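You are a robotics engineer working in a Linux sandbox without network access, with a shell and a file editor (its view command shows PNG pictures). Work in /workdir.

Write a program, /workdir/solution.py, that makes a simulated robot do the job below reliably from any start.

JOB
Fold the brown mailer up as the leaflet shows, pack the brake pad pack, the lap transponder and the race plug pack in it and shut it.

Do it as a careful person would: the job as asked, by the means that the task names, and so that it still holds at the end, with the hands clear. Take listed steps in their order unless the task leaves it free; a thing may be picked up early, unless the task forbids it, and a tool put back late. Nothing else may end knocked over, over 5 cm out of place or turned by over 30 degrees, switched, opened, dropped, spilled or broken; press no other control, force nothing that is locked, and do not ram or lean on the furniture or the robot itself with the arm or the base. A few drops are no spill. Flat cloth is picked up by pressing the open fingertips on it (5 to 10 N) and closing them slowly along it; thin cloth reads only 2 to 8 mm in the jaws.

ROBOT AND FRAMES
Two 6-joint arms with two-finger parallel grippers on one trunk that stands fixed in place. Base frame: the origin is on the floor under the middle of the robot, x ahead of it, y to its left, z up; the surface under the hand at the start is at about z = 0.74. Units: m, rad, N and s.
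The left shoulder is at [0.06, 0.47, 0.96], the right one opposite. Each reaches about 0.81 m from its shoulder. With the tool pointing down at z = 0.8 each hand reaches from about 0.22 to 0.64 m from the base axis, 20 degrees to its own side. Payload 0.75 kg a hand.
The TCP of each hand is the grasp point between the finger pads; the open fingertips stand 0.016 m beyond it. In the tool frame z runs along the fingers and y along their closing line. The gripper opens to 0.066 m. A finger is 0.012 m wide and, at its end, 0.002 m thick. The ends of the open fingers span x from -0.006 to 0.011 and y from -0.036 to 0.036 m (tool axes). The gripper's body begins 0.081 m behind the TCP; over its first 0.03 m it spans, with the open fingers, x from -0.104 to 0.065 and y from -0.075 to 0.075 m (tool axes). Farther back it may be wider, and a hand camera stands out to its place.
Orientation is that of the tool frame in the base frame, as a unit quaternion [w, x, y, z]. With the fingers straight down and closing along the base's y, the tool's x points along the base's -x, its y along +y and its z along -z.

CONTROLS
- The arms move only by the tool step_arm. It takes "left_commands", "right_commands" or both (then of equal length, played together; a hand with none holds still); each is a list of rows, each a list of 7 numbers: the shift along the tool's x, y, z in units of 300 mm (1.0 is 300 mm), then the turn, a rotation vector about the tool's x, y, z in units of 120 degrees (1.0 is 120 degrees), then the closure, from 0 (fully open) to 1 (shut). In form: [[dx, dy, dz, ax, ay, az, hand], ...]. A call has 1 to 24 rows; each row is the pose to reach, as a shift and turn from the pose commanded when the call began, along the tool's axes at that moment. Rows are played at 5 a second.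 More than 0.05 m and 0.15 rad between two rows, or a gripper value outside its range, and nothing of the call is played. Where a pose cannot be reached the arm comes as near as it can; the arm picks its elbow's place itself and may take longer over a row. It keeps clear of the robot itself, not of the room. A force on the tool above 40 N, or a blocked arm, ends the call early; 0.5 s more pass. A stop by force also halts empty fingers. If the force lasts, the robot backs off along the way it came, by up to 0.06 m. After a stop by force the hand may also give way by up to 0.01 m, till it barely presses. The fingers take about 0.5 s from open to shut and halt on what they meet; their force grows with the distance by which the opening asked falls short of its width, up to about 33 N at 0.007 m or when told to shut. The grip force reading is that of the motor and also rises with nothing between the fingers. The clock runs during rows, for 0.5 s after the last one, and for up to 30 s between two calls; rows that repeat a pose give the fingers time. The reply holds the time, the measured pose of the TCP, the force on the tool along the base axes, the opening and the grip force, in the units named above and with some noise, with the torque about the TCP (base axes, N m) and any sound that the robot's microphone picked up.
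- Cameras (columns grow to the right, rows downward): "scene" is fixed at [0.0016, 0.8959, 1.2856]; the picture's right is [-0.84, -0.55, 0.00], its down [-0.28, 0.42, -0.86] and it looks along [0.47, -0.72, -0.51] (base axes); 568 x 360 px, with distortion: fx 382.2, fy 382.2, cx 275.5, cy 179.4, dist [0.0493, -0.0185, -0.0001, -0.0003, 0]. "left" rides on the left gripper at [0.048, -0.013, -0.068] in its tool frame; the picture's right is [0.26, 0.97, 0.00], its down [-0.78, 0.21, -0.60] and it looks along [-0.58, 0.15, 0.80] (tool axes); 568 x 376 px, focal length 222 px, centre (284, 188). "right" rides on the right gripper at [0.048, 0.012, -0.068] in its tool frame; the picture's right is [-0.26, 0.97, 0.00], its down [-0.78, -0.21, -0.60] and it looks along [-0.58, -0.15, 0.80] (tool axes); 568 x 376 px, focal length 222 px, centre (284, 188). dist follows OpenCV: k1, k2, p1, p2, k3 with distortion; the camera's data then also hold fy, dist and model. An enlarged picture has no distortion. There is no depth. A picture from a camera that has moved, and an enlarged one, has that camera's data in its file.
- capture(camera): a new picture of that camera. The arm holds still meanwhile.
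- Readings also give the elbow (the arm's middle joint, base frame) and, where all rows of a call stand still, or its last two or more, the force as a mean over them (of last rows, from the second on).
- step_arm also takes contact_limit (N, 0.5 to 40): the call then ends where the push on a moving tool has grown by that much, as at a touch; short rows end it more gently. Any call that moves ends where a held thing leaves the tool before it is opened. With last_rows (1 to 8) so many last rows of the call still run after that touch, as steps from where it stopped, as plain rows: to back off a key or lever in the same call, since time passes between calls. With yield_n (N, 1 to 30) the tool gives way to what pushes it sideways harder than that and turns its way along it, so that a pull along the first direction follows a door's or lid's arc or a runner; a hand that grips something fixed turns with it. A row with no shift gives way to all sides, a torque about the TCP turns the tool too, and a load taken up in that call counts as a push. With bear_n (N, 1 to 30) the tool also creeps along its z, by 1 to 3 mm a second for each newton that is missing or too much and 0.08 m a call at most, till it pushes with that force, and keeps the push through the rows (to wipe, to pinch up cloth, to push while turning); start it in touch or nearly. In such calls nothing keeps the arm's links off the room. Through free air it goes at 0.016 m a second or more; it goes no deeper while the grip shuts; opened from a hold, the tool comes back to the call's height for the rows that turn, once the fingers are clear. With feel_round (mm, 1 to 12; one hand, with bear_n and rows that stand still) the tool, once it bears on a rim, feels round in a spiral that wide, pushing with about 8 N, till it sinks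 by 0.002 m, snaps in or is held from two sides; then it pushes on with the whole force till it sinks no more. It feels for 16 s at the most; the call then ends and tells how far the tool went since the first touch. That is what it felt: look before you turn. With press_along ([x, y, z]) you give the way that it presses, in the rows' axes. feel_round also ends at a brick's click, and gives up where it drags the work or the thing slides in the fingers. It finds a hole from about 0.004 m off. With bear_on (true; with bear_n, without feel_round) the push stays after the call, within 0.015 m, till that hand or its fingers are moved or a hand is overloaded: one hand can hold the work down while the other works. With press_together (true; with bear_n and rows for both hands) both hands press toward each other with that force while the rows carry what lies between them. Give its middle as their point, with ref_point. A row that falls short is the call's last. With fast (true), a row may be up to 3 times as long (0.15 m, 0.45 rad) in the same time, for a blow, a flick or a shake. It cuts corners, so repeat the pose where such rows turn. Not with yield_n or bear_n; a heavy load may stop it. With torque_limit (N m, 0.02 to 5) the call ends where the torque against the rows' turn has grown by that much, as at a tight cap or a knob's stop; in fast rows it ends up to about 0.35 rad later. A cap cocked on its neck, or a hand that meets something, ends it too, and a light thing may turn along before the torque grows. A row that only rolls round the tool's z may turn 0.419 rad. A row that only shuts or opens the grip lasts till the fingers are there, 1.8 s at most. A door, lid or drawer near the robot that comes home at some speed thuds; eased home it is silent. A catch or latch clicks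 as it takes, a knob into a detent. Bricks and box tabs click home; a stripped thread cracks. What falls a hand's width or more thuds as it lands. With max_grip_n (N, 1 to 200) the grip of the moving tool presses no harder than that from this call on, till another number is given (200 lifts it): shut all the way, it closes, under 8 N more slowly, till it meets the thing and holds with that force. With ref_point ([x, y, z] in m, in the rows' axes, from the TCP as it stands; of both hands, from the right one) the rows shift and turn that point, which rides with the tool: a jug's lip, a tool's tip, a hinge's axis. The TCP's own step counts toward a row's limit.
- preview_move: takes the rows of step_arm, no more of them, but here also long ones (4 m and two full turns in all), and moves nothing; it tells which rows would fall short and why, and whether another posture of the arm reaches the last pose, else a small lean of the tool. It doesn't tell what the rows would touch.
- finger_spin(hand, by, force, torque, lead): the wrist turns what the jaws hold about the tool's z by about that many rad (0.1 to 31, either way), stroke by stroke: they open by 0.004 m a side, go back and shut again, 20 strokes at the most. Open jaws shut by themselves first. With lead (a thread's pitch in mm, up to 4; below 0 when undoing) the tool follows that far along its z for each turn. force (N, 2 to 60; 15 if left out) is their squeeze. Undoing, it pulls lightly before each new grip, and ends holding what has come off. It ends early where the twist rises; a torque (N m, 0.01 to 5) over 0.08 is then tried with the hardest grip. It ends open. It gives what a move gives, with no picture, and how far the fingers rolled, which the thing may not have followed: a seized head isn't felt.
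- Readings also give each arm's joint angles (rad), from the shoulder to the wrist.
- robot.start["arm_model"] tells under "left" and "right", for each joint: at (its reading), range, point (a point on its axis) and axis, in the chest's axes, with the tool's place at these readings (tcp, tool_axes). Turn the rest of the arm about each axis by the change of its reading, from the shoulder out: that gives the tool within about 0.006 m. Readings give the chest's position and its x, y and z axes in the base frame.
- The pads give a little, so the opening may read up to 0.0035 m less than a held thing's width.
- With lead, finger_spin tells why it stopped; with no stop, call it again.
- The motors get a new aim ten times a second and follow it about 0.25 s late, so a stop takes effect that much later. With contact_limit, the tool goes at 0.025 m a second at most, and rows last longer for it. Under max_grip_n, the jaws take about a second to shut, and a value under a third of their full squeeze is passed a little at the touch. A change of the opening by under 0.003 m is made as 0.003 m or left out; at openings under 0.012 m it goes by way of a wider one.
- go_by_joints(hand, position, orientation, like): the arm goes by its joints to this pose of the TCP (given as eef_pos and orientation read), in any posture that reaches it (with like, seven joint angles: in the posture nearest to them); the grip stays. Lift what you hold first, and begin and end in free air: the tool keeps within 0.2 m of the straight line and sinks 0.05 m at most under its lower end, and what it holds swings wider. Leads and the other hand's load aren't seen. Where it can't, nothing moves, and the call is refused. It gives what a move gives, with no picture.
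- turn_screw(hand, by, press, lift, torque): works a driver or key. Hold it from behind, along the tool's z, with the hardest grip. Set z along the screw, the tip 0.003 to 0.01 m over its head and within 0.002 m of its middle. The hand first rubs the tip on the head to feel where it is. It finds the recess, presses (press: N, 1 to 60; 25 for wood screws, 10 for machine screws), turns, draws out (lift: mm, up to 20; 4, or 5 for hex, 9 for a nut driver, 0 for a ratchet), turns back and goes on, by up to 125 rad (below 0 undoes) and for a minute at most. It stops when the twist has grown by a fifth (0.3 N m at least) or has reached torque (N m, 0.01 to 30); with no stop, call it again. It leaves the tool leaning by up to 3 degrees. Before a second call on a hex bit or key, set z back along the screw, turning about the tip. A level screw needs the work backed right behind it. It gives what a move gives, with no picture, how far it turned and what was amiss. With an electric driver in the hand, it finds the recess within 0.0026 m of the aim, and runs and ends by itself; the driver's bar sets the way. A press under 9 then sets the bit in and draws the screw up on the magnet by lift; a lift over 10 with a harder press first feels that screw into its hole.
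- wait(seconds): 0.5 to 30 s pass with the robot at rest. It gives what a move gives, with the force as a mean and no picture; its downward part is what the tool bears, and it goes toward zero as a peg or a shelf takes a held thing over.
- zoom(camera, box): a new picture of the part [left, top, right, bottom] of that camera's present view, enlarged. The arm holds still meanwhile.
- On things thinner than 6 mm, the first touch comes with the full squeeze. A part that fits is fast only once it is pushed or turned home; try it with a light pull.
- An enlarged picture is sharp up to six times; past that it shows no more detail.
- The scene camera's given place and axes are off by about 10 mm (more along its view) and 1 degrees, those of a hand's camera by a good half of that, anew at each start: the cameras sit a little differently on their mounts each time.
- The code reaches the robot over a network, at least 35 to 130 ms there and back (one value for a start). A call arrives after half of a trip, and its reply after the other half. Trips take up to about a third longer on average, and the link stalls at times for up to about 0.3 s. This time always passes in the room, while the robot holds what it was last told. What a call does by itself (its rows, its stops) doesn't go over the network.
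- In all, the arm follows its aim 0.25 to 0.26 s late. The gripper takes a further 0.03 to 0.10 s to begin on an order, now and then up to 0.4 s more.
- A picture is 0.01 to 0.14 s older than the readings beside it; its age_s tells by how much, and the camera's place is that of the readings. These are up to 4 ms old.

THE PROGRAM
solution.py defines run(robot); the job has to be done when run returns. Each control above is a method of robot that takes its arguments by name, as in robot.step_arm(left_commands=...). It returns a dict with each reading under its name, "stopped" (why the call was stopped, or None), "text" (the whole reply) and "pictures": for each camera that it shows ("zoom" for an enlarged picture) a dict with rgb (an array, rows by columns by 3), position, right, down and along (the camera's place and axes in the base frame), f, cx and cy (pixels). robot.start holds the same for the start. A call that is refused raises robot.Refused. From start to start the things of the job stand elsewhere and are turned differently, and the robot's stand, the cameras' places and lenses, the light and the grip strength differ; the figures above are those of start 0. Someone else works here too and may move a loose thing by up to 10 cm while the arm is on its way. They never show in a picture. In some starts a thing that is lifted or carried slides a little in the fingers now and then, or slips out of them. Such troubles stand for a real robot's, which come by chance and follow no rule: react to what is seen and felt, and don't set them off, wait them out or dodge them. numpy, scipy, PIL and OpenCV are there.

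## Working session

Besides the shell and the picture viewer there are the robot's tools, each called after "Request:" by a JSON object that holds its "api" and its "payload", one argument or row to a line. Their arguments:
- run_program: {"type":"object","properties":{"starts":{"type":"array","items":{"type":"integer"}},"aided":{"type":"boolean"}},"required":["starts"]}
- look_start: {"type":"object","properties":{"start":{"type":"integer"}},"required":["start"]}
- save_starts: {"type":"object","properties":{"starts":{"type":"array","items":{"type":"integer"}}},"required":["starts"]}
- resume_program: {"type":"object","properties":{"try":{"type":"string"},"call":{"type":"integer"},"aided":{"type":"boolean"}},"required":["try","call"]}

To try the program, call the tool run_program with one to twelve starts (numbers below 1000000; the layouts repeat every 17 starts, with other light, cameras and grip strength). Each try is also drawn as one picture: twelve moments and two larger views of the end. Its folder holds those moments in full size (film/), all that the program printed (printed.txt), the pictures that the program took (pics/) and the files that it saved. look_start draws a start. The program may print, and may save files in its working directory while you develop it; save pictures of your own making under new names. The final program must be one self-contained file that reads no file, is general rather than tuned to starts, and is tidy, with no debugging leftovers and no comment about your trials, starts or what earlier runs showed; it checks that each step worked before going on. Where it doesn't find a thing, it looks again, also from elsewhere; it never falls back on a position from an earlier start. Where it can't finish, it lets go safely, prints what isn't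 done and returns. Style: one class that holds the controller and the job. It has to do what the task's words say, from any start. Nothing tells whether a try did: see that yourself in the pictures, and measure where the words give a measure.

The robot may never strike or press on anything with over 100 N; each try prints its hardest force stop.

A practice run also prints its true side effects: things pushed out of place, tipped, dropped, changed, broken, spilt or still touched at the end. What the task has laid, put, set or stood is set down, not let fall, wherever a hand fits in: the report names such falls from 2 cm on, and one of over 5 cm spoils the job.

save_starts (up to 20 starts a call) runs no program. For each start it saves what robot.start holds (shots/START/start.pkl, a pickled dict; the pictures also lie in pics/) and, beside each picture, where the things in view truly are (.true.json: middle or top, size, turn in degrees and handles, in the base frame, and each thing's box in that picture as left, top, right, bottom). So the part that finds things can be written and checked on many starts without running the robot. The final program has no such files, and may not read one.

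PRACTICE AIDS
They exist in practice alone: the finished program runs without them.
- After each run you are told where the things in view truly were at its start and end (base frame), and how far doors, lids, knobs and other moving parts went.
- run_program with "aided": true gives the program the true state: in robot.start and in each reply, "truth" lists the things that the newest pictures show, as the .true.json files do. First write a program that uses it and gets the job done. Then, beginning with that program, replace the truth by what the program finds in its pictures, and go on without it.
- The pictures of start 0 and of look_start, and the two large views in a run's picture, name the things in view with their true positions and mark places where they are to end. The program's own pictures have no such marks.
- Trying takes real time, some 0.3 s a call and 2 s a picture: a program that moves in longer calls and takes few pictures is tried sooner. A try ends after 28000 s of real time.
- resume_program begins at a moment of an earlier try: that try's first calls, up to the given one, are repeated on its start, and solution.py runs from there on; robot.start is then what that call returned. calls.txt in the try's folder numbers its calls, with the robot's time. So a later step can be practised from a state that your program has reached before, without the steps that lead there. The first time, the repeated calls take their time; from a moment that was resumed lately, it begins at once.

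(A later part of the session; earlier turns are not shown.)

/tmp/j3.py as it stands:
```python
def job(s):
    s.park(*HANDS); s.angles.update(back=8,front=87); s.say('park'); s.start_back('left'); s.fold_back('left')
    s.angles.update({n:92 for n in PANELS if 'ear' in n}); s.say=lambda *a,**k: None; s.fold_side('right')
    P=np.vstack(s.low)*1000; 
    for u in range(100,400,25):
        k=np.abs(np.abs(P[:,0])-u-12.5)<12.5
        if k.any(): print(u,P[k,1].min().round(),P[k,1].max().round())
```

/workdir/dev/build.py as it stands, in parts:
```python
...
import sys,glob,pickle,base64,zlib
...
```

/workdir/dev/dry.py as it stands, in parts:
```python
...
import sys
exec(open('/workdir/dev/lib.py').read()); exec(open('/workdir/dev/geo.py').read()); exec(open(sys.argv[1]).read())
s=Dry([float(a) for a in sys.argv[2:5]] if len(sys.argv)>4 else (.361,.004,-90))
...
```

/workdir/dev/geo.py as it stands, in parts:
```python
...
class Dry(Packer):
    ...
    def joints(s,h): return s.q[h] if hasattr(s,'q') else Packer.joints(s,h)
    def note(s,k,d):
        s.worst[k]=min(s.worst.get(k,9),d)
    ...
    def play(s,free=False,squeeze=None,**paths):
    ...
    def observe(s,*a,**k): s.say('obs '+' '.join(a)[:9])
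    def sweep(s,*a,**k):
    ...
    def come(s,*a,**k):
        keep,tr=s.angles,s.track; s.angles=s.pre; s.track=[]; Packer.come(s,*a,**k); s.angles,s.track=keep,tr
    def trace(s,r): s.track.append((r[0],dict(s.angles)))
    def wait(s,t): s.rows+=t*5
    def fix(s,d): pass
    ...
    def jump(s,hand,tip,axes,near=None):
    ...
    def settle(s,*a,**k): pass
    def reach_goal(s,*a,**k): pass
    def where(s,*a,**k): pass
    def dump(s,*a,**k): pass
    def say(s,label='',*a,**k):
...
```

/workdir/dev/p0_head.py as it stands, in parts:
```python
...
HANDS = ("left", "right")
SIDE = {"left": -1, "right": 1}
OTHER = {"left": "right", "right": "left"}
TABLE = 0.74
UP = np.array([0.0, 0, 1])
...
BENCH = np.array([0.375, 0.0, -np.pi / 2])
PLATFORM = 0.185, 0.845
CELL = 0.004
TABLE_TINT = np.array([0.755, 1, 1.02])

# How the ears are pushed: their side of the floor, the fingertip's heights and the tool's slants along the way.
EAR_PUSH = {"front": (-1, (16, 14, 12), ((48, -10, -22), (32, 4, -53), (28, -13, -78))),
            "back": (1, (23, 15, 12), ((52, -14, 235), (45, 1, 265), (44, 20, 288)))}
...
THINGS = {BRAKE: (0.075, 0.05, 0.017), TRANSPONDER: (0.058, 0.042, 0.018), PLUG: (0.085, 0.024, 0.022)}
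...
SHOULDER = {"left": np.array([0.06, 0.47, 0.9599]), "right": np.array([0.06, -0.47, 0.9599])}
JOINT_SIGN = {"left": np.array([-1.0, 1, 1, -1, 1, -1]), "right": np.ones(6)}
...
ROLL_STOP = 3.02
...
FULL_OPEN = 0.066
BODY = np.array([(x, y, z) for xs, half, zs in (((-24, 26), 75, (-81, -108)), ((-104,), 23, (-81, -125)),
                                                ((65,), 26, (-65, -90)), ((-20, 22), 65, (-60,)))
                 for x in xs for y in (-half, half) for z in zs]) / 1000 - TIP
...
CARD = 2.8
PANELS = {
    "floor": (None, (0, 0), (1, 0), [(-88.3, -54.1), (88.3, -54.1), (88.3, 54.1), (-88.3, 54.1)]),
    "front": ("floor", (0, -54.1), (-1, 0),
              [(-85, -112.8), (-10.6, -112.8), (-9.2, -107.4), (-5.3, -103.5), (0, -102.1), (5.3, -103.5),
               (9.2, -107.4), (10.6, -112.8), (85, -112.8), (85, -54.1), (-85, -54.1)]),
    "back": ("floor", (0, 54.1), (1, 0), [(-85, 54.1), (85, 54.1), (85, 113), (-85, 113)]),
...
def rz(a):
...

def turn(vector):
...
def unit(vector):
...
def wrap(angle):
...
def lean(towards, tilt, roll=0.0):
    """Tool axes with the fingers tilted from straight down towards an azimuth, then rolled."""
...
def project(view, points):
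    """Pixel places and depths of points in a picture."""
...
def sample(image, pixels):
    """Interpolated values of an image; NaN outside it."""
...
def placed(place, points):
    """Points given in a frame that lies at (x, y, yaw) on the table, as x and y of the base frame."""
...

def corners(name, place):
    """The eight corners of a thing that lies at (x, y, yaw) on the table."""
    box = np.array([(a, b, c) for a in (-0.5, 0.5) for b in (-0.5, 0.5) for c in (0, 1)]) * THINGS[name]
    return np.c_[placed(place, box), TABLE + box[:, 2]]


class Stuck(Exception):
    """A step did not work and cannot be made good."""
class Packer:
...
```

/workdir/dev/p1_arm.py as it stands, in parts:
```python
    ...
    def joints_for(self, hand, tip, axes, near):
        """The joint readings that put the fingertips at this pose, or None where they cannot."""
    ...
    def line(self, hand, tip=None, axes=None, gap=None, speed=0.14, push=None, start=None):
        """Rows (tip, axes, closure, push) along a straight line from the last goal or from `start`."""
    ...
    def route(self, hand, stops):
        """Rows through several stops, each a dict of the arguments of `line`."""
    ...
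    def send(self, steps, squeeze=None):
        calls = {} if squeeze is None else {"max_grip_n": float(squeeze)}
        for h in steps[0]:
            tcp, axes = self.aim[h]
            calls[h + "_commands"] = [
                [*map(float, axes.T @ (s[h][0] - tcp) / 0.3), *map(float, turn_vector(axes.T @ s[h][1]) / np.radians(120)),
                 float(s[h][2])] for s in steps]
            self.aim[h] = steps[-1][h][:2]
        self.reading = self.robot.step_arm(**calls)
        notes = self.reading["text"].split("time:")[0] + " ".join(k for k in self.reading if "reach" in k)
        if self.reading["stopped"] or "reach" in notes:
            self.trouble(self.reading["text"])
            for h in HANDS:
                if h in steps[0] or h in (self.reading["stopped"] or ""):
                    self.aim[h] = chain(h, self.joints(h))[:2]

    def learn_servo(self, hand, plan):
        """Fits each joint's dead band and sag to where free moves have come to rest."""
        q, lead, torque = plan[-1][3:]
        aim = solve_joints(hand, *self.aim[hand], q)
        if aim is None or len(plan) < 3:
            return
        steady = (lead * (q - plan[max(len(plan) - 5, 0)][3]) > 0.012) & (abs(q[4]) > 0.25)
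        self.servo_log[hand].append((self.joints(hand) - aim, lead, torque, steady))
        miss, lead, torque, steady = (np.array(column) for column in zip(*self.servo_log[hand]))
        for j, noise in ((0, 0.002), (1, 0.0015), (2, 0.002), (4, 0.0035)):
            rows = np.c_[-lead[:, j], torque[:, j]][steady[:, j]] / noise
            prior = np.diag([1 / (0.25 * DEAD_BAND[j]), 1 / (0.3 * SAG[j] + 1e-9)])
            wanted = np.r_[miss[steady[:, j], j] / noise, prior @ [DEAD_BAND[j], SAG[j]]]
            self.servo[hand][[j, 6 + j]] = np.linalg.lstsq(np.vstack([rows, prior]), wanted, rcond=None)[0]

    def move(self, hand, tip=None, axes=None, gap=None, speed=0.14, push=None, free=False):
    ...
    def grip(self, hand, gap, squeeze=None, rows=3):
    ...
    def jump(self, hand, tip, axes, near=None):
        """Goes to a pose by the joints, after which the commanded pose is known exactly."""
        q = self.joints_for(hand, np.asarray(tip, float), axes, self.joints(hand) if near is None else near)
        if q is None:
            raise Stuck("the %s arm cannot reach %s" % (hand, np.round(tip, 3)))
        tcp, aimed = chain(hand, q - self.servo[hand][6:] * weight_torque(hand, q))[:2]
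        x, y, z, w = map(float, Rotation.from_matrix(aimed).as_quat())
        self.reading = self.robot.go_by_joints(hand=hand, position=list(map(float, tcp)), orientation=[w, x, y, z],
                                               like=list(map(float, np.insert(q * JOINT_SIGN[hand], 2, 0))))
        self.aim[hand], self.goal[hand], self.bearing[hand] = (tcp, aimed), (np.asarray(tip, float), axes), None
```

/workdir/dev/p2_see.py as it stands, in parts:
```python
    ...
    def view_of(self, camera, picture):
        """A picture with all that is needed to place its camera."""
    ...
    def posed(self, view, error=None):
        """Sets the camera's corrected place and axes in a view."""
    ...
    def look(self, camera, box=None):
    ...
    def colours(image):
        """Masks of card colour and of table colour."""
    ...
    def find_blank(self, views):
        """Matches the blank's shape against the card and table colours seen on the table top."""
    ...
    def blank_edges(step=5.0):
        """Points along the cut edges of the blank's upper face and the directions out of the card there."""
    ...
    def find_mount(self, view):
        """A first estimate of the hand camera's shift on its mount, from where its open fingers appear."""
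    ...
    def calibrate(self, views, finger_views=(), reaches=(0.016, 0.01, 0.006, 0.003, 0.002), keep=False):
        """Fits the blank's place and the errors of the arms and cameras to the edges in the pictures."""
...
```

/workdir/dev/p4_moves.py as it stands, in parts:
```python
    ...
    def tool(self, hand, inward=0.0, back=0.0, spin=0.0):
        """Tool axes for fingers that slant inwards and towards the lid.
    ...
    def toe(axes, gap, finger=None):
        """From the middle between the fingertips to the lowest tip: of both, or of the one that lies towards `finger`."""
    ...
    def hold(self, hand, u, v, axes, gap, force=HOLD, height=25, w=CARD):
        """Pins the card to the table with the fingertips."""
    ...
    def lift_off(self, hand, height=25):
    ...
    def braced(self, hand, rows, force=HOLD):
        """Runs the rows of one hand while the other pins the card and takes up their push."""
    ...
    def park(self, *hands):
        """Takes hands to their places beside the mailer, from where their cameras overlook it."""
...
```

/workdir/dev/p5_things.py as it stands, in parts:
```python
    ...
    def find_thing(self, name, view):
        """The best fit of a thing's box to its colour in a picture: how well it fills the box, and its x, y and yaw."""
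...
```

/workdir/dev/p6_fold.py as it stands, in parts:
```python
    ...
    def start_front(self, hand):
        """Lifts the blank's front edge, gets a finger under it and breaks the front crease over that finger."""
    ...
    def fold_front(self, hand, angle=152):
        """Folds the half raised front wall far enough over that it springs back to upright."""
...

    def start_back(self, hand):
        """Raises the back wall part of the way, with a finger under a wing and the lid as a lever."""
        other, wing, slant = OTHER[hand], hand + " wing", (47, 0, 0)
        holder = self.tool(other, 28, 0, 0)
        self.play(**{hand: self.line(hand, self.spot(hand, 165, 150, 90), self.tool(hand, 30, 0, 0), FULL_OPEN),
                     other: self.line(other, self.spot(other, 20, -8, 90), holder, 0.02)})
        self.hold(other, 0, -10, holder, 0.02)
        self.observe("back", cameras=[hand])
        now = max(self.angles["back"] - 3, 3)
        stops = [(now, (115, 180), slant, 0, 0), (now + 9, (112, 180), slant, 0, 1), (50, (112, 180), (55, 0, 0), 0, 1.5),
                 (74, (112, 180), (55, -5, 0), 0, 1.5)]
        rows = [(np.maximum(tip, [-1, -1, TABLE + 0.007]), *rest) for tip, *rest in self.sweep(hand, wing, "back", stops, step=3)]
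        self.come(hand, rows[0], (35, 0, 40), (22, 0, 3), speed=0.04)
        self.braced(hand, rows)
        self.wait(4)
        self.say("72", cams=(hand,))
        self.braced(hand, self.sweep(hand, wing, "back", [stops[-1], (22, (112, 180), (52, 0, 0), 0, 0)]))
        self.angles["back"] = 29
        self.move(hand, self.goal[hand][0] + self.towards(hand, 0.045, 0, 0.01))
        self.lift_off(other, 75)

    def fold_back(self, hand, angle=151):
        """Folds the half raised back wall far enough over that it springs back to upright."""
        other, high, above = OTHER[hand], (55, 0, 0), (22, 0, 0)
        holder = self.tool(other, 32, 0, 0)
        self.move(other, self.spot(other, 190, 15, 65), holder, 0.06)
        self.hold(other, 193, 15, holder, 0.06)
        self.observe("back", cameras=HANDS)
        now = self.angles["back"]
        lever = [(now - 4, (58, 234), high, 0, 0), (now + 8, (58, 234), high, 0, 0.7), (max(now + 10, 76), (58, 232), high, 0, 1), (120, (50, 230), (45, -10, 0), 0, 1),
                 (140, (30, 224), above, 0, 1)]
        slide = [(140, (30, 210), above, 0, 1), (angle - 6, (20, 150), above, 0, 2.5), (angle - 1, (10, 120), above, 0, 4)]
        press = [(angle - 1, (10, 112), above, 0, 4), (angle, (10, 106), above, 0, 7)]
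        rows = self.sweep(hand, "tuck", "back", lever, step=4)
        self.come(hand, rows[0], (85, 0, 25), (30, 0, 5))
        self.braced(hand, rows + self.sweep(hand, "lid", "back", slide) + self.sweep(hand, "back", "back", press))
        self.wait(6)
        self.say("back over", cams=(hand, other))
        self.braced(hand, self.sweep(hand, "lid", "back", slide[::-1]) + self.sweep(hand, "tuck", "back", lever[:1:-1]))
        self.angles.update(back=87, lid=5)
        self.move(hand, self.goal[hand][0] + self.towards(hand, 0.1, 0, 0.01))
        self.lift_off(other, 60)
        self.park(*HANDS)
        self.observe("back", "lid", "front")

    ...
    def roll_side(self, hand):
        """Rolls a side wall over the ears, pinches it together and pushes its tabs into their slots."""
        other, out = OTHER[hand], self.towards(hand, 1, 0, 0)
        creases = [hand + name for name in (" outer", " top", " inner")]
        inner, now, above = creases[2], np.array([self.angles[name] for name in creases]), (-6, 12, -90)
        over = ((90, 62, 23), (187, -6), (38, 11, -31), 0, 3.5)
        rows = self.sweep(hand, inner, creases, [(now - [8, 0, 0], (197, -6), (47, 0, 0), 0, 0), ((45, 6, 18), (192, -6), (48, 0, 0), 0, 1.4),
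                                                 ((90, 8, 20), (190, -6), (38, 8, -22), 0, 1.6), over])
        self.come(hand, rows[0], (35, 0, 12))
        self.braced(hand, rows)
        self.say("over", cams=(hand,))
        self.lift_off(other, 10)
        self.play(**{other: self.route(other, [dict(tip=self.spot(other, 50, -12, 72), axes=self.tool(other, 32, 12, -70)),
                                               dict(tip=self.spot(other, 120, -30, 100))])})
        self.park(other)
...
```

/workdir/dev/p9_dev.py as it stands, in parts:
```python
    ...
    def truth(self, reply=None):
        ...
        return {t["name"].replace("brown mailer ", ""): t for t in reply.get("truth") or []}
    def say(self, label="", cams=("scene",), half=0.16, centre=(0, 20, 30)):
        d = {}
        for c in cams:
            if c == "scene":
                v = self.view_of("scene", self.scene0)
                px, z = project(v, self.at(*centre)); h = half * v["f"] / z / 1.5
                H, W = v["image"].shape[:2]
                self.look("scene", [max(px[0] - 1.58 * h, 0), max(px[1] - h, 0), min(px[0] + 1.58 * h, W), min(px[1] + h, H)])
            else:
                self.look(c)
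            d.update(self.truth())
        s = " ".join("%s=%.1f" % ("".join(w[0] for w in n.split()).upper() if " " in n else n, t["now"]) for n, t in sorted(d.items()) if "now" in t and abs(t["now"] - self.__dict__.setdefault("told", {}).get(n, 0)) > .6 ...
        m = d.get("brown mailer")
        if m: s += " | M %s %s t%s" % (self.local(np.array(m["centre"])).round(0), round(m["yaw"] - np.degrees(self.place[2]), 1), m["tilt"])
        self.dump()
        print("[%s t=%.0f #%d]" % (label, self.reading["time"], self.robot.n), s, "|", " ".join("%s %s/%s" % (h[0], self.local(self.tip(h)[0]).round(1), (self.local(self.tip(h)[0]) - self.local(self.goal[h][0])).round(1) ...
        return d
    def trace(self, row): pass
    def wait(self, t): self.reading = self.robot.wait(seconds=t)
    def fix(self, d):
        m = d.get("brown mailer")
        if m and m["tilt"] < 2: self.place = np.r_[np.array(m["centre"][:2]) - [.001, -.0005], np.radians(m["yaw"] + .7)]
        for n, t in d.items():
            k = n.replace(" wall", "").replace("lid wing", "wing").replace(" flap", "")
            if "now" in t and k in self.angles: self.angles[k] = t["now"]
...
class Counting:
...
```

```bash
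cd /workdir && python3 - <<'E'
p='/workdir/dev/p6_fold.py'; t=open(p).read()
a=t.index("    def start_back"); b=t.index("    def fold_back")
t=t[:a]+'''    def start_back(self, hand):
        """Raises the back wall part of the way, with a finger under a wing and the lid as a lever."""
        other, wing, point, finger = OTHER[hand], hand + " wing", (113, 180), self.towards(hand, 1, 1, 0)
        holder = self.tool(other, 28, 0, 0)
        self.play(**{hand: self.line(hand, self.spot(hand, 150, 140, 100), self.tool(hand, 30, 0, 45), FULL_OPEN),
                     other: self.line(other, self.spot(other, 20, -10, 90), holder, 0.02)})
        self.hold(other, 0, -13, holder, 0.02)
        self.observe("back", cameras=[hand])
        now = max(self.angles["back"] - 3, 2)
        stops = [(now, point, (43, 0, 90), FULL_OPEN, 0), (now + 9, point, (43, 0, 85), FULL_OPEN, 1),
                 (max(now + 10, 35), point, (46, 0, 60), FULL_OPEN, 1.5), (76, point, (52, 0, 15), FULL_OPEN, 1.5)]
        rows = self.sweep(hand, wing, "back", stops, finger, 3)
        rows = [(np.maximum(tip, [-1, -1, TABLE + 0.002 - self.toe(axes, FULL_OPEN)[2]]), axes, *rest) for tip, axes, *rest in rows]
        self.come(hand, rows[0], (32, 0, 35), (26, 0, 3), speed=0.04)
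        self.braced(hand, rows)
        self.wait(5)
        self.say("72", cams=(hand,))
        self.braced(hand, self.sweep(hand, wing, "back", [stops[-1], (25, point, (46, 0, 60), FULL_OPEN, 0)], finger))
        self.angles["back"] = 33
        self.move(hand, self.goal[hand][0] + self.towards(hand, 0.075, 0, 0.015))
        self.lift_off(other, 75)

'''+t[b:]
t=t.replace("(now - 4, (58, 234), high, 0, 0), (now + 8, (58, 234), high, 0, 0.7)","(now - 4, (58, 234), (53, 8, 0), 0, 0), (now + 8, (58, 234), (53, 6, 0), 0, 0.7)")
t=t.replace("(197, -6), (47, 0, 0), 0, 0)","(197, -6), (43, 0, 0), 0, 0)")
open(p,'w').write(t)
p='/workdir/dev/p0_head.py'; t=open(p).read()
t=t.replace('''
# How the ears''','''
# The part of the table that the blank and the hands sweep while folding, and where the blank can be pressed to slide it.
WORK_AREA = np.array([(a * u, v) for a in (-1, 1) for u, v in ((140, -125), (235, -100), (262, -35), (262, 35), (195, 200), (75, 275))]) / 1000
PRESS_POINTS = np.array([(a * u, v) for a in (-1, 1) for u, v in ((185, 0), (185, -28), (185, 28), (118, 0), (110, -80), (50, -88),
                                                                  (110, 80), (104, 175), (45, 245), (40, 0))]) / 1000

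# Poses to look from, for the left hand: place, azimuth, tilt and roll.
WIDE_LOOKS = ((0.31, 0.36, 0.96, 0, 0, 0), (0.41, 0.35, 0.95, 5, 24, 0), (0.45, 0.14, 0.93, 25, 25, 0),
              (0.37, 0.17, 0.85, 90, 30, 0), (0.3, 0.12, 0.92, 50, 5, 0))
CLOSE_LOOKS = ((0.3, 0.12, 0.92, 50, 5, 0), (0.29, 0.12, 0.84, 20, 20, 0), (0.37, 0.12, 0.85, 90, 35, 90),
               (0.37, 0.17, 0.83, 90, 30, 0), (0.47, 0.15, 0.86, 100, 20, 0), (0.37, 0.15, 0.88, 60, 10, 70))

# How the ears''')
t=t.replace("CELL = 0.004\n","CELL = 0.004\nGRID = np.stack(np.meshgrid(np.arange(0.1, 0.96, CELL), np.arange(-0.72, 0.72, CELL), [TABLE], indexing=\"ij\"), -1)[:, :, 0]\n")
t=t.replace('''def corners(''','''def room(distances, points):
    """A distance map's values at points of the table."""
    return map_coordinates(distances, ((np.reshape(points, (-1, 2)) - GRID[0, 0, :2]) / CELL).T, order=1)


def corners(''')
open(p,'w').write(t)
p='/workdir/dev/p1_arm.py'; t=open(p).read()
t=t.replace('''        self.reading = self.robot.step_arm(**calls)
''','''        self.note(self.robot.step_arm(**calls))
''').replace('''        self.reading = self.robot.go_by_joints(hand=hand, position=list(map(float, tcp)), orientation=[w, x, y, z],
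                                               like=list(map(float, np.insert(q * JOINT_SIGN[hand], 2, 0))))
''','''        self.note(self.robot.go_by_joints(hand=hand, position=list(map(float, tcp)), orientation=[w, x, y, z],
                                          like=list(map(float, np.insert(q * JOINT_SIGN[hand], 2, 0)))))
''').replace('''    def learn_servo''','''    def note(self, reply):
        self.reading = reply
        self.sounds += str(reply.get("heard", "")).replace(",", " ").split()

    def wait(self, seconds):
        self.note(self.robot.wait(seconds=seconds))

    def learn_servo''')
open(p,'w').write(t)
p='/workdir/dev/geo.py'; t=open(p).read(); t=t.replace("s.note(","s.mark(").replace("def note(","def mark("); open(p,'w').write(t)
E
cat > dev/p3_start.py <<'E'

    # ---------------------------------------------------------------- getting ready

    def look_round(self, poses):
        """Pictures of both hand cameras from several arm postures, and close ones of the fingers."""
        views, fingers = [], []
        for k, (x, y, z, towards, tilt, roll) in enumerate(poses):
            self.play(free=True, **{h: self.line(h, [x, -SIDE[h] * y, z], lean(SIDE[h] * towards, tilt, SIDE[h] * roll), FULL_OPEN)
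                                    for h in HANDS})
            views += [self.look(h) for h in HANDS]
            if k == 2:
                fingers = [self.look(h, [164, 105, 404, 264]) for h in HANDS]
        return views + [self.look("scene")], fingers

    def survey(self, poses):
        """Finds the flat blank and calibrates the arms and cameras on it."""
        for _ in range(3):
            views, fingers = self.look_round(poses)
            before = self.belief, self.error, self.scene_error
            score, self.place = self.find_blank(views[-5:])
            fits = self.calibrate(views, fingers, keep=True)
            print("survey %.2f" % score, " ".join("%d/%.2f" % f for f in fits))
            self.keep("survey", views)
            if score > 0.4 and sum(count > 40 and miss > 0.6 for count, miss in fits[:len(views)]) < 2:
                return views
            self.belief, self.error, self.scene_error = before
        raise Stuck("the flat mailer was not found")

    def begin(self):
        """Takes a first estimate from the pictures of the start, then looks over the whole table."""
        pictures = self.robot.start["pictures"]
        self.scene0 = pictures["scene"]
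        views = [self.view_of(camera, pictures[camera]) for camera in ("scene", *HANDS)]
        for view in views[1:]:
            self.find_mount(view)
            self.posed(view)
        score, self.place = self.find_blank(views)
        if score > 0.4:
            self.calibrate(views, views[1:])
        for hand in sorted(HANDS, key=lambda h: -SIDE[h] * self.tip(h)[0][1]):
            self.jump(hand, [0.33, -SIDE[hand] * 0.3, 0.98], lean(0, 0))
        views = self.survey(WIDE_LOOKS)
        for name in THINGS:
            self.locate(name, views)
        self.map_table(views)

    def map_table(self, views):
        """For each cell of the table, how far it is from the table's rim or anything on it, and from the leaflet."""
        table, paper = np.zeros((2, *GRID.shape[:2]))
        for view in views:
            pixels, depth = project(view, GRID)
            colour = np.nan_to_num(sample(view["image"], pixels)) * (depth > 0.05)[..., None]
            seen = self.colours(colour)[1]
            table += seen * (0.5 if view["camera"] == "scene" else 1)
            if seen.any() and view["camera"] in HANDS:
                paper += (colour.min(-1) > np.median(colour[seen][:, 1])) & (colour.min(-1) > 0.8 * colour.max(-1)) & ~seen
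        free = np.uint8(table > paper)
        shapes = [placed(self.place, np.array(panel[3]) / 1000) for panel in PANELS.values()]
        for shape in shapes + [corners(*thing)[:, :2] for thing in self.things.items()]:
            cells = cv2.convexHull(np.int32(np.round((shape - GRID[0, 0, :2]) / CELL)[:, ::-1]))
            cv2.polylines(cv2.fillConvexPoly(free, cells, 1), [cells], True, 1, 2)
        free = cv2.morphologyEx(free, cv2.MORPH_CLOSE, np.ones((3, 3), np.uint8))
        _, labels, stats, _ = cv2.connectedComponentsWithStats(1 - free)
        free[stats[labels, cv2.CC_STAT_AREA] < 200] = 1
        self.table_room = cv2.distanceTransform(free, cv2.DIST_L2, 5) * CELL
        self.leaflet_room = cv2.distanceTransform(free | (GRID[..., 0] < 0.48), cv2.DIST_L2, 5) * CELL

    def choose_bench(self):
        """The place nearest to the middle between the arms at which the flat blank is clear of the leaflet."""
        rim = self.blank_edges(10.0)[0]
        changes = np.array([(x, y, np.radians(yaw)) for x in (0, -0.005, -0.01) for y in np.arange(-3, 4) * 0.011 for yaw in range(-21, 22, 3)])
        costs = [np.abs(change) @ [1, 0.5, 0.12] + 30 * np.maximum(0.013 - room(self.leaflet_room, placed(BENCH + change, rim)), 0).sum()
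                 for change in changes]
        return BENCH + changes[np.argmin(costs)]

    def way_to(self, goal):
        """Places along which the mailer can slide to a goal, drawn back as far as the leaflet needs."""
        rim, middle = self.blank_edges(10.0)[0], np.array([0, 0.079])
        if self.angles["back"] > 60:
            rim, middle = rim[np.abs(rim[:, 1]) < 0.06], np.zeros(2)
        ends = np.array([placed(self.place, middle), placed(goal, middle)])
        yaws = self.place[2] + np.linspace(0, wrap(goal[2] - self.place[2]), 30)
        direct = np.array([[*placed(np.r_[centre, yaw], -middle), yaw] for centre, yaw in zip(np.linspace(*ends, 30), yaws)])
        needed = min(0.012, *(room(self.leaflet_room, placed(place, rim)).min() - 0.001 for place in direct[[0, -1]]))
        back = next((back for back in np.arange(0, 0.06, 0.005)
                     if all(room(self.leaflet_room, placed(place - [back, 0, 0], rim)).min() >= needed for place in direct)), 0.03)
        way = np.vstack([direct[0], direct - [back, 0, 0], direct[-1]])
        length = np.r_[0, np.cumsum(np.linalg.norm(np.diff(way, axis=0) * [1, 1, 0.2], axis=1) + 1e-9)]
        steps = np.linspace(0, length[-1], int(length[-1] / 0.007) + 3)
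        return np.array([np.interp(steps, length, column) for column in way.T]).T

    def press_tracks(self, way):
        """For each hand, the track of a point on the mailer that it can press on over the first part of a way."""
        points = PRESS_POINTS if self.angles["back"] < 60 else np.array([(-0.18, 0), (0.18, 0)])
        tracks = np.array([placed(place, points) for place in way])
        usable = {}
        for hand in HANDS:
            wrist = np.linalg.norm(tracks - [0, SIDE[hand] * 0.1] - SHOULDER[hand][:2], axis=2)
            clear = np.minimum(room(self.table_room, tracks), room(self.leaflet_room, tracks) - 0.04).reshape(wrist.shape)
            usable[hand] = (wrist > 0.2) & (wrist < 0.565) & (tracks[..., 0] > 0.268) & (clear > 0.012)
        apart = tracks[:, :, None, 1] - tracks[:, None, :, 1]
        lasting = np.cumprod(usable["left"][:, :, None] & usable["right"][:, None] & (apart > 0.17), 0)
        worth = lasting.sum(0) + (lasting * np.minimum(apart, 0.36)).mean(0)
        left, right = np.unravel_index(worth.argmax(), worth.shape)
        count = lasting[:, left, right].sum()
        if count < 2:
            raise Stuck("the mailer lies out of reach")
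        return {"left": tracks[:count, left], "right": tracks[:count, right]}

    def slide_to(self, goal):
        """Slides the mailer over the table under a fingertip of each hand."""
        axes = {hand: lean(SIDE[hand] * 90, 28) for hand in HANDS}
        for _ in range(7):
            miss = np.abs([*(goal - self.place)[:2], wrap(goal[2] - self.place[2])])
            if np.all(miss < [0.003, 0.008, 0.035]):
                return
            way = self.way_to(goal)
            if self.make_room(way):
                self.overlook()
                way = self.way_to(goal)
            tracks, rows = self.press_tracks(way), {}
            for hand, track in tracks.items():
                tips = np.c_[track, np.full(len(track), TABLE + CARD / 1000)] - self.toe(axes[hand], 0.012)
                rows[hand] = self.route(hand, [dict(tip=tips[0] + 0.07 * UP, axes=axes[hand], gap=0.012)]), tips
            self.play(free=True, **{hand: rows[hand][0] for hand in HANDS})
            for hand, (_, tips) in rows.items():
                rows[hand] = self.route(hand, [dict(tip=tips[0] + 0.008 * UP), dict(tip=tips[0], speed=0.03), dict(push=-7 * UP)]
                                        + [dict(tip=b, push=3 * unit(b - a) - 7 * UP) for a, b in zip(tips, tips[1:])]
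                                        + [dict(push=-7 * UP), dict(), dict(tip=tips[-1] + 0.07 * UP, speed=0.08)])
            self.play(**rows)
            self.place = way[len(tracks["left"]) - 1]
            self.overlook()
            print("slid", len(tracks["left"]), len(way), (self.place - way[len(tracks["left"]) - 1]).round(4))

    def overlook(self):
        """Finds the mailer anew from above."""
        if self.angles["back"] > 60:
            self.park(*HANDS)
            self.observe()
            return
        views = self.look_round([(0.37, 0.16, 0.93, 50, 15, 0)])[0]
        self.place = self.find_blank(views)[1]
        self.calibrate(views)
E
cat >> dev/p5_things.py <<'E'

    def locate(self, name, views=()):
        """Finds a thing in these pictures, or else in new ones from more and more places."""
        spots = [(hand, x, y) for x, y in ((0.42, 0.33), (0.3, 0.4), (0.52, 0.22), (0.3, 0.18), (0.5, 0.5)) for hand in HANDS]
        for spot in [None, "scene"] + spots:
            if spot == "scene":
                views = [self.look(camera) for camera in ("scene", *HANDS)]
            elif spot:
                self.jump(spot[0], [spot[1], -SIDE[spot[0]] * spot[2], 0.99], lean(0, 12 * (spot[1] > 0.35)), np.array([0, 0.3, 1.5, 0, 1, 0]))
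                views = [self.look(spot[0]), self.look("scene")]
            fill, place = max((self.find_thing(name, view) for view in views), key=lambda fit: fit[0], default=(0, None))
            if fill > 0.6:
                self.things[name] = place
                return place
        raise Stuck("the %s was not found" % name)

    def hand_clear(self, tip, axes):
        """Whether a hand at this pose keeps off the robot's platform and the leaflet."""
        body = tip + BODY @ axes.T
        leaflet = room(self.leaflet_room, body[:, :2] - np.outer(body[:, 2] - TABLE, [0.4, 0]))
        return np.maximum(body[:, 0] - PLATFORM[0], body[:, 2] - PLATFORM[1]).min() > 0.008 and leaflet.min() > 0.01

    def grasp_pose(self, name, place, hands=HANDS):
        """The hand, fingertip place, tool axes and joint angles with which a thing is taken across its width."""
        tip = np.r_[place[:2], TABLE + THINGS[name][2] - 0.0095]
        for tilt in (0, 5, -5, 10, -10, 15, -15, 20, -20):
            if abs(np.sin(np.radians(tilt))) * THINGS[name][1] > 0.0095:
                break
            for hand in sorted(hands, key=lambda h: SIDE[h] * place[1]):
                for yaw in (place[2], place[2] + np.pi):
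                    axes = turn(rz(yaw)[:, 0] * np.radians(tilt)) @ lean(np.degrees(yaw), 23, 180)
                    path = [self.joints_for(hand, tip + UP * height, axes, np.array([0, 0.3, 1.5, 0, 1.5, 0])) for height in (0, 0.04, 0.08)]
                    if all(q is not None and abs(q[5]) < 2.95 and 0.35 < q[4] < 2.1 and q[1] < 1.15 for q in path) and self.hand_clear(tip, axes):
                        return hand, tip, axes, path[-1]
        return None

    def pick(self, name):
        """Takes a thing off the table and returns the hand that holds it."""
        width = THINGS[name][1]
        for _ in range(6):
            grasp = self.grasp_pose(name, self.things[name])
            if grasp is None:
                raise Stuck("the %s lies out of reach" % name)
            hand, tip, axes, q = grasp
            self.jump(hand, tip + 0.08 * UP, axes, q)
            self.move(hand, tip + 0.035 * UP, gap=FULL_OPEN, speed=0.08, free=True)
            self.settle(hand, 0.0015)
            view = self.look(hand)
            fill, place = self.find_thing(name, view)
            self.keep("pick", [view])
            print("pick", name, hand, round(fill, 2), None if place is None else (place - self.things[name]).round(3))
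            if fill < 0.6:
                self.move(hand, tip + 0.2 * UP)
                self.locate(name)
                continue
            moved, turned = place[:2] - tip[:2], wrap(2 * (place[2] - self.things[name][2])) / 2
            self.things[name] = place
            if np.linalg.norm(moved) > 0.02 or abs(turned) > 0.15:
                self.move(hand, tip + 0.08 * UP)
                continue
            tip, axes, gap = tip + [*moved, 0], rz(turned) @ axes, min(width + 0.024, FULL_OPEN)
            self.play(**{hand: self.route(hand, [dict(tip=tip + 0.025 * UP, axes=axes, gap=gap, speed=0.04), dict(), dict(tip=tip, speed=0.05)])})
            self.grip(hand, 0, squeeze=14, rows=7)
            self.move(hand, tip + 0.035 * UP, speed=0.06)
            self.where("lifted", hand)
            if self.holds(hand, name):
                return hand
            self.move(hand, tip + 0.08 * UP, gap=FULL_OPEN)
        raise Stuck("the %s could not be picked up" % name)

    def holds(self, hand, name):
        return abs(self.reading[hand + "_gripper_width"] - THINGS[name][1]) < 0.005

    def make_room(self, way):
        """Sets aside the things that lie where the mailer is to slide or be folded; tells whether there were any."""
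        rim = self.blank_edges(10.0)[0] * 1.07
        swept = np.vstack([placed(place, rim) for place in way[1:]] + [placed(place, WORK_AREA) for place in (way[-1], BENCH)])
        area = cv2.convexHull(np.float32(swept))

        def depth(name, place):
            return max(cv2.pointPolygonTest(area, (x, y), True) for x, y, _ in corners(name, place))

        for count in range(8):
            names = [name for name, place in self.things.items() if depth(name, place) > -0.002]
            if not names:
                return count > 0
            name = max(names, key=lambda name: abs(self.things[name][1]))
            hand, here = self.pick(name), self.things[name]
            spots = [np.array([x, -SIDE[hand] * y, yaw]) for x in np.arange(0.27, 0.56, 0.02) for y in np.arange(0.26, 0.6, 0.02)
                     for yaw in here[2] + np.radians([0, 40, -40, 80])]
            spots = (spot for spot in sorted(spots, key=lambda spot: np.linalg.norm((spot - here) * [1, 1, 0.05]))
                     if depth(name, spot) < -0.02 and room(self.table_room, corners(name, spot)[:, :2]).min() > 0.03
                     and all(np.linalg.norm((spot - place)[:2]) > 0.11 for other, place in self.things.items() if other != name))
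            for spot in spots:
                axes = rz(spot[2] - here[2]) @ lean(np.degrees(np.arctan2(*self.goal[hand][1][1::-1, 1])) - 90 + 180, 23, 180)
                tip = np.r_[spot[:2], TABLE + THINGS[name][2] - 0.0095]
                rows = self.route(hand, [dict(tip=tip + 0.04 * UP, axes=axes, speed=0.1), dict(tip=tip + 0.008 * UP, speed=0.06), dict(tip=tip - 0.001 * UP, speed=0.02)])
                if self.hand_clear(tip, axes) and self.reachable(hand, rows):
                    break
            else:
                raise Stuck("there is no room for the %s" % name)
            self.play(**{hand: rows})
            self.grip(hand, THINGS[name][1] + 0.022, rows=4)
            self.play(**{hand: self.route(hand, [dict(tip=tip + 0.03 * UP), dict(tip=tip + 0.1 * UP, gap=FULL_OPEN)])})
            print("aside", name, spot.round(3), self.locate(name, [self.look(hand)]).round(3))
            self.jump(hand, [0.36, -SIDE[hand] * 0.28, 0.92], lean(SIDE[hand] * 50, 10), np.array([0, 0.3, 1.5, 0, 1, 0]))
        raise Stuck("the things could not be set aside")

    def reachable(self, hand, rows):
        q = self.joints(hand)
        for tip, axes, *_ in rows:
            q = self.joints_for(hand, tip, axes, q)
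            if q is None or abs(q[4]) < 0.3 or abs(q[5]) >= ROLL_STOP:
                return False
        return True
E
python3 - <<'E'
p='/workdir/dev/p9_dev.py'; t=open(p).read()
t=t.replace("    def wait(self, t): self.reading = self.robot.wait(seconds=t)\n","")
t=t.replace('''        if m and m["tilt"] < 2: self.place = np.r_[np.array(m["centre"][:2]) - [.001, -.0005], np.radians(m["yaw"] + .7)]
''','''        if m and m["tilt"] < 2: self.place = np.r_[m["centre"][:2], np.radians(m["yaw"])] + self.gauge
''')
t=t.replace('''    def where(''','''    def set_gauge(self):
        m = self.truth()["brown mailer"]; self.gauge = self.place - np.r_[m["centre"][:2], np.radians(m["yaw"])]; print("gauge", self.gauge)
    def keep(self, label, views, truth=None):
        import pickle
        V = [dict(v, image=cv2.imencode(".png", np.clip(v["image"], 0, 255).round().astype("u1"))[1]) for v in views]
        pickle.dump(dict(label=label, views=V, truth=truth or self.truth(), place=self.place, angles=dict(self.angles), base=self.base, gauge=self.__dict__.get("gauge"),
                         hands={h: (*self.tip(h), self.reading[h + "_gripper_width"]) for h in HANDS}), open("o%03d.pkl" % self.robot.n, "wb"))
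    def where(''')
t=t.replace('''        d = {}
        for c in cams:''','''        d = {}; V = []
        for c in cams:''').replace('''                self.look("scene", [max(px[0] - 1.58 * h, 0), max(px[1] - h, 0), min(px[0] + 1.58 * h, W), min(px[1] + h, H)])''','''                V.append(self.look("scene", [max(px[0] - 1.58 * h, 0), max(px[1] - h, 0), min(px[0] + 1.58 * h, W), min(px[1] + h, H)]))''').replace("                self.look(c)\n","                V.append(self.look(c))\n")
t=t.replace('''        self.dump()
        print(''','''        self.dump(); self.keep(label, V, d)
        print(''').replace("half=0.16, centre=(0, 20, 30)","half=0.25, centre=(0, 20, 70)")
t=t.replace('''    def trace(''','''    def observe(self, *creases, cameras=("left", "right", "scene")): self.fix(self.say("obs:" + ",".join(creases), cameras))
    def trace(''')
open(p,'w').write(t)
E
cat > dev/f1.py <<'E'
def job(s):
    s.begin(); bench=s.choose_bench(); print('place',s.place,'bench',bench-BENCH,{k:v.round(3) for k,v in s.things.items()})
    cv2.imwrite('room.png',np.uint8(np.clip(np.dstack([s.table_room,s.leaflet_room,s.leaflet_room])*3000,0,255))[::-1,::-1])
    s.dump()
    s.slide_to(bench); s.make_room([s.place]); s.survey(CLOSE_LOOKS); s.set_gauge(); s.say('ready')
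    h='right' if placed(s.place,[0,.2])[1]>-.015 else 'left'
    s.start_front(h); s.fold_front(h); s.start_back(OTHER[h]); s.fold_back(OTHER[h])
def run(robot):
    s=Packer(Counting(robot)); job(s)
E
python3 dev/dry.py /tmp/j3.py 0.378 0 -90 | cut -c1-200; python3 - <<'E'
exec(open('/workdir/dev/lib.py').read())
A=lean(30,23,180); print(np.degrees(np.arctan2(*A[1::-1,1]))+90)
E
```

```text
park           t=  4 
obs back       t=  8 r f front 2
72             t= 22 l f left wing -1; r f front 2; r rail lid 8; r rail right wing 11
obs back       t= 33 l f left wing -3; r f right inner 1; r f front 2; r rail lid 8; r rail right wing 11
back over      t= 52 l f tuck -1; l f lid -0; l f back -0; r f right inner 1; l limit 5
obs back lid   t= 62 l f tuck -1; l f lid -0; r f right inner 1
   sounds 26 []
100 175.0 191.0
125 -13.0 196.0
150 -13.0 205.0
175 -25.0 204.0
200 -29.0 63.0
225 -23.0 13.0
250 -27.0 17.0
275 -27.0 17.0
30.000000000000007
```

```bash
cd /workdir && python3 dev/build.py dev/f1.py && python3 -c "import ast;ast.parse(open('solution.py').read())"
```

```text
(no output)
```

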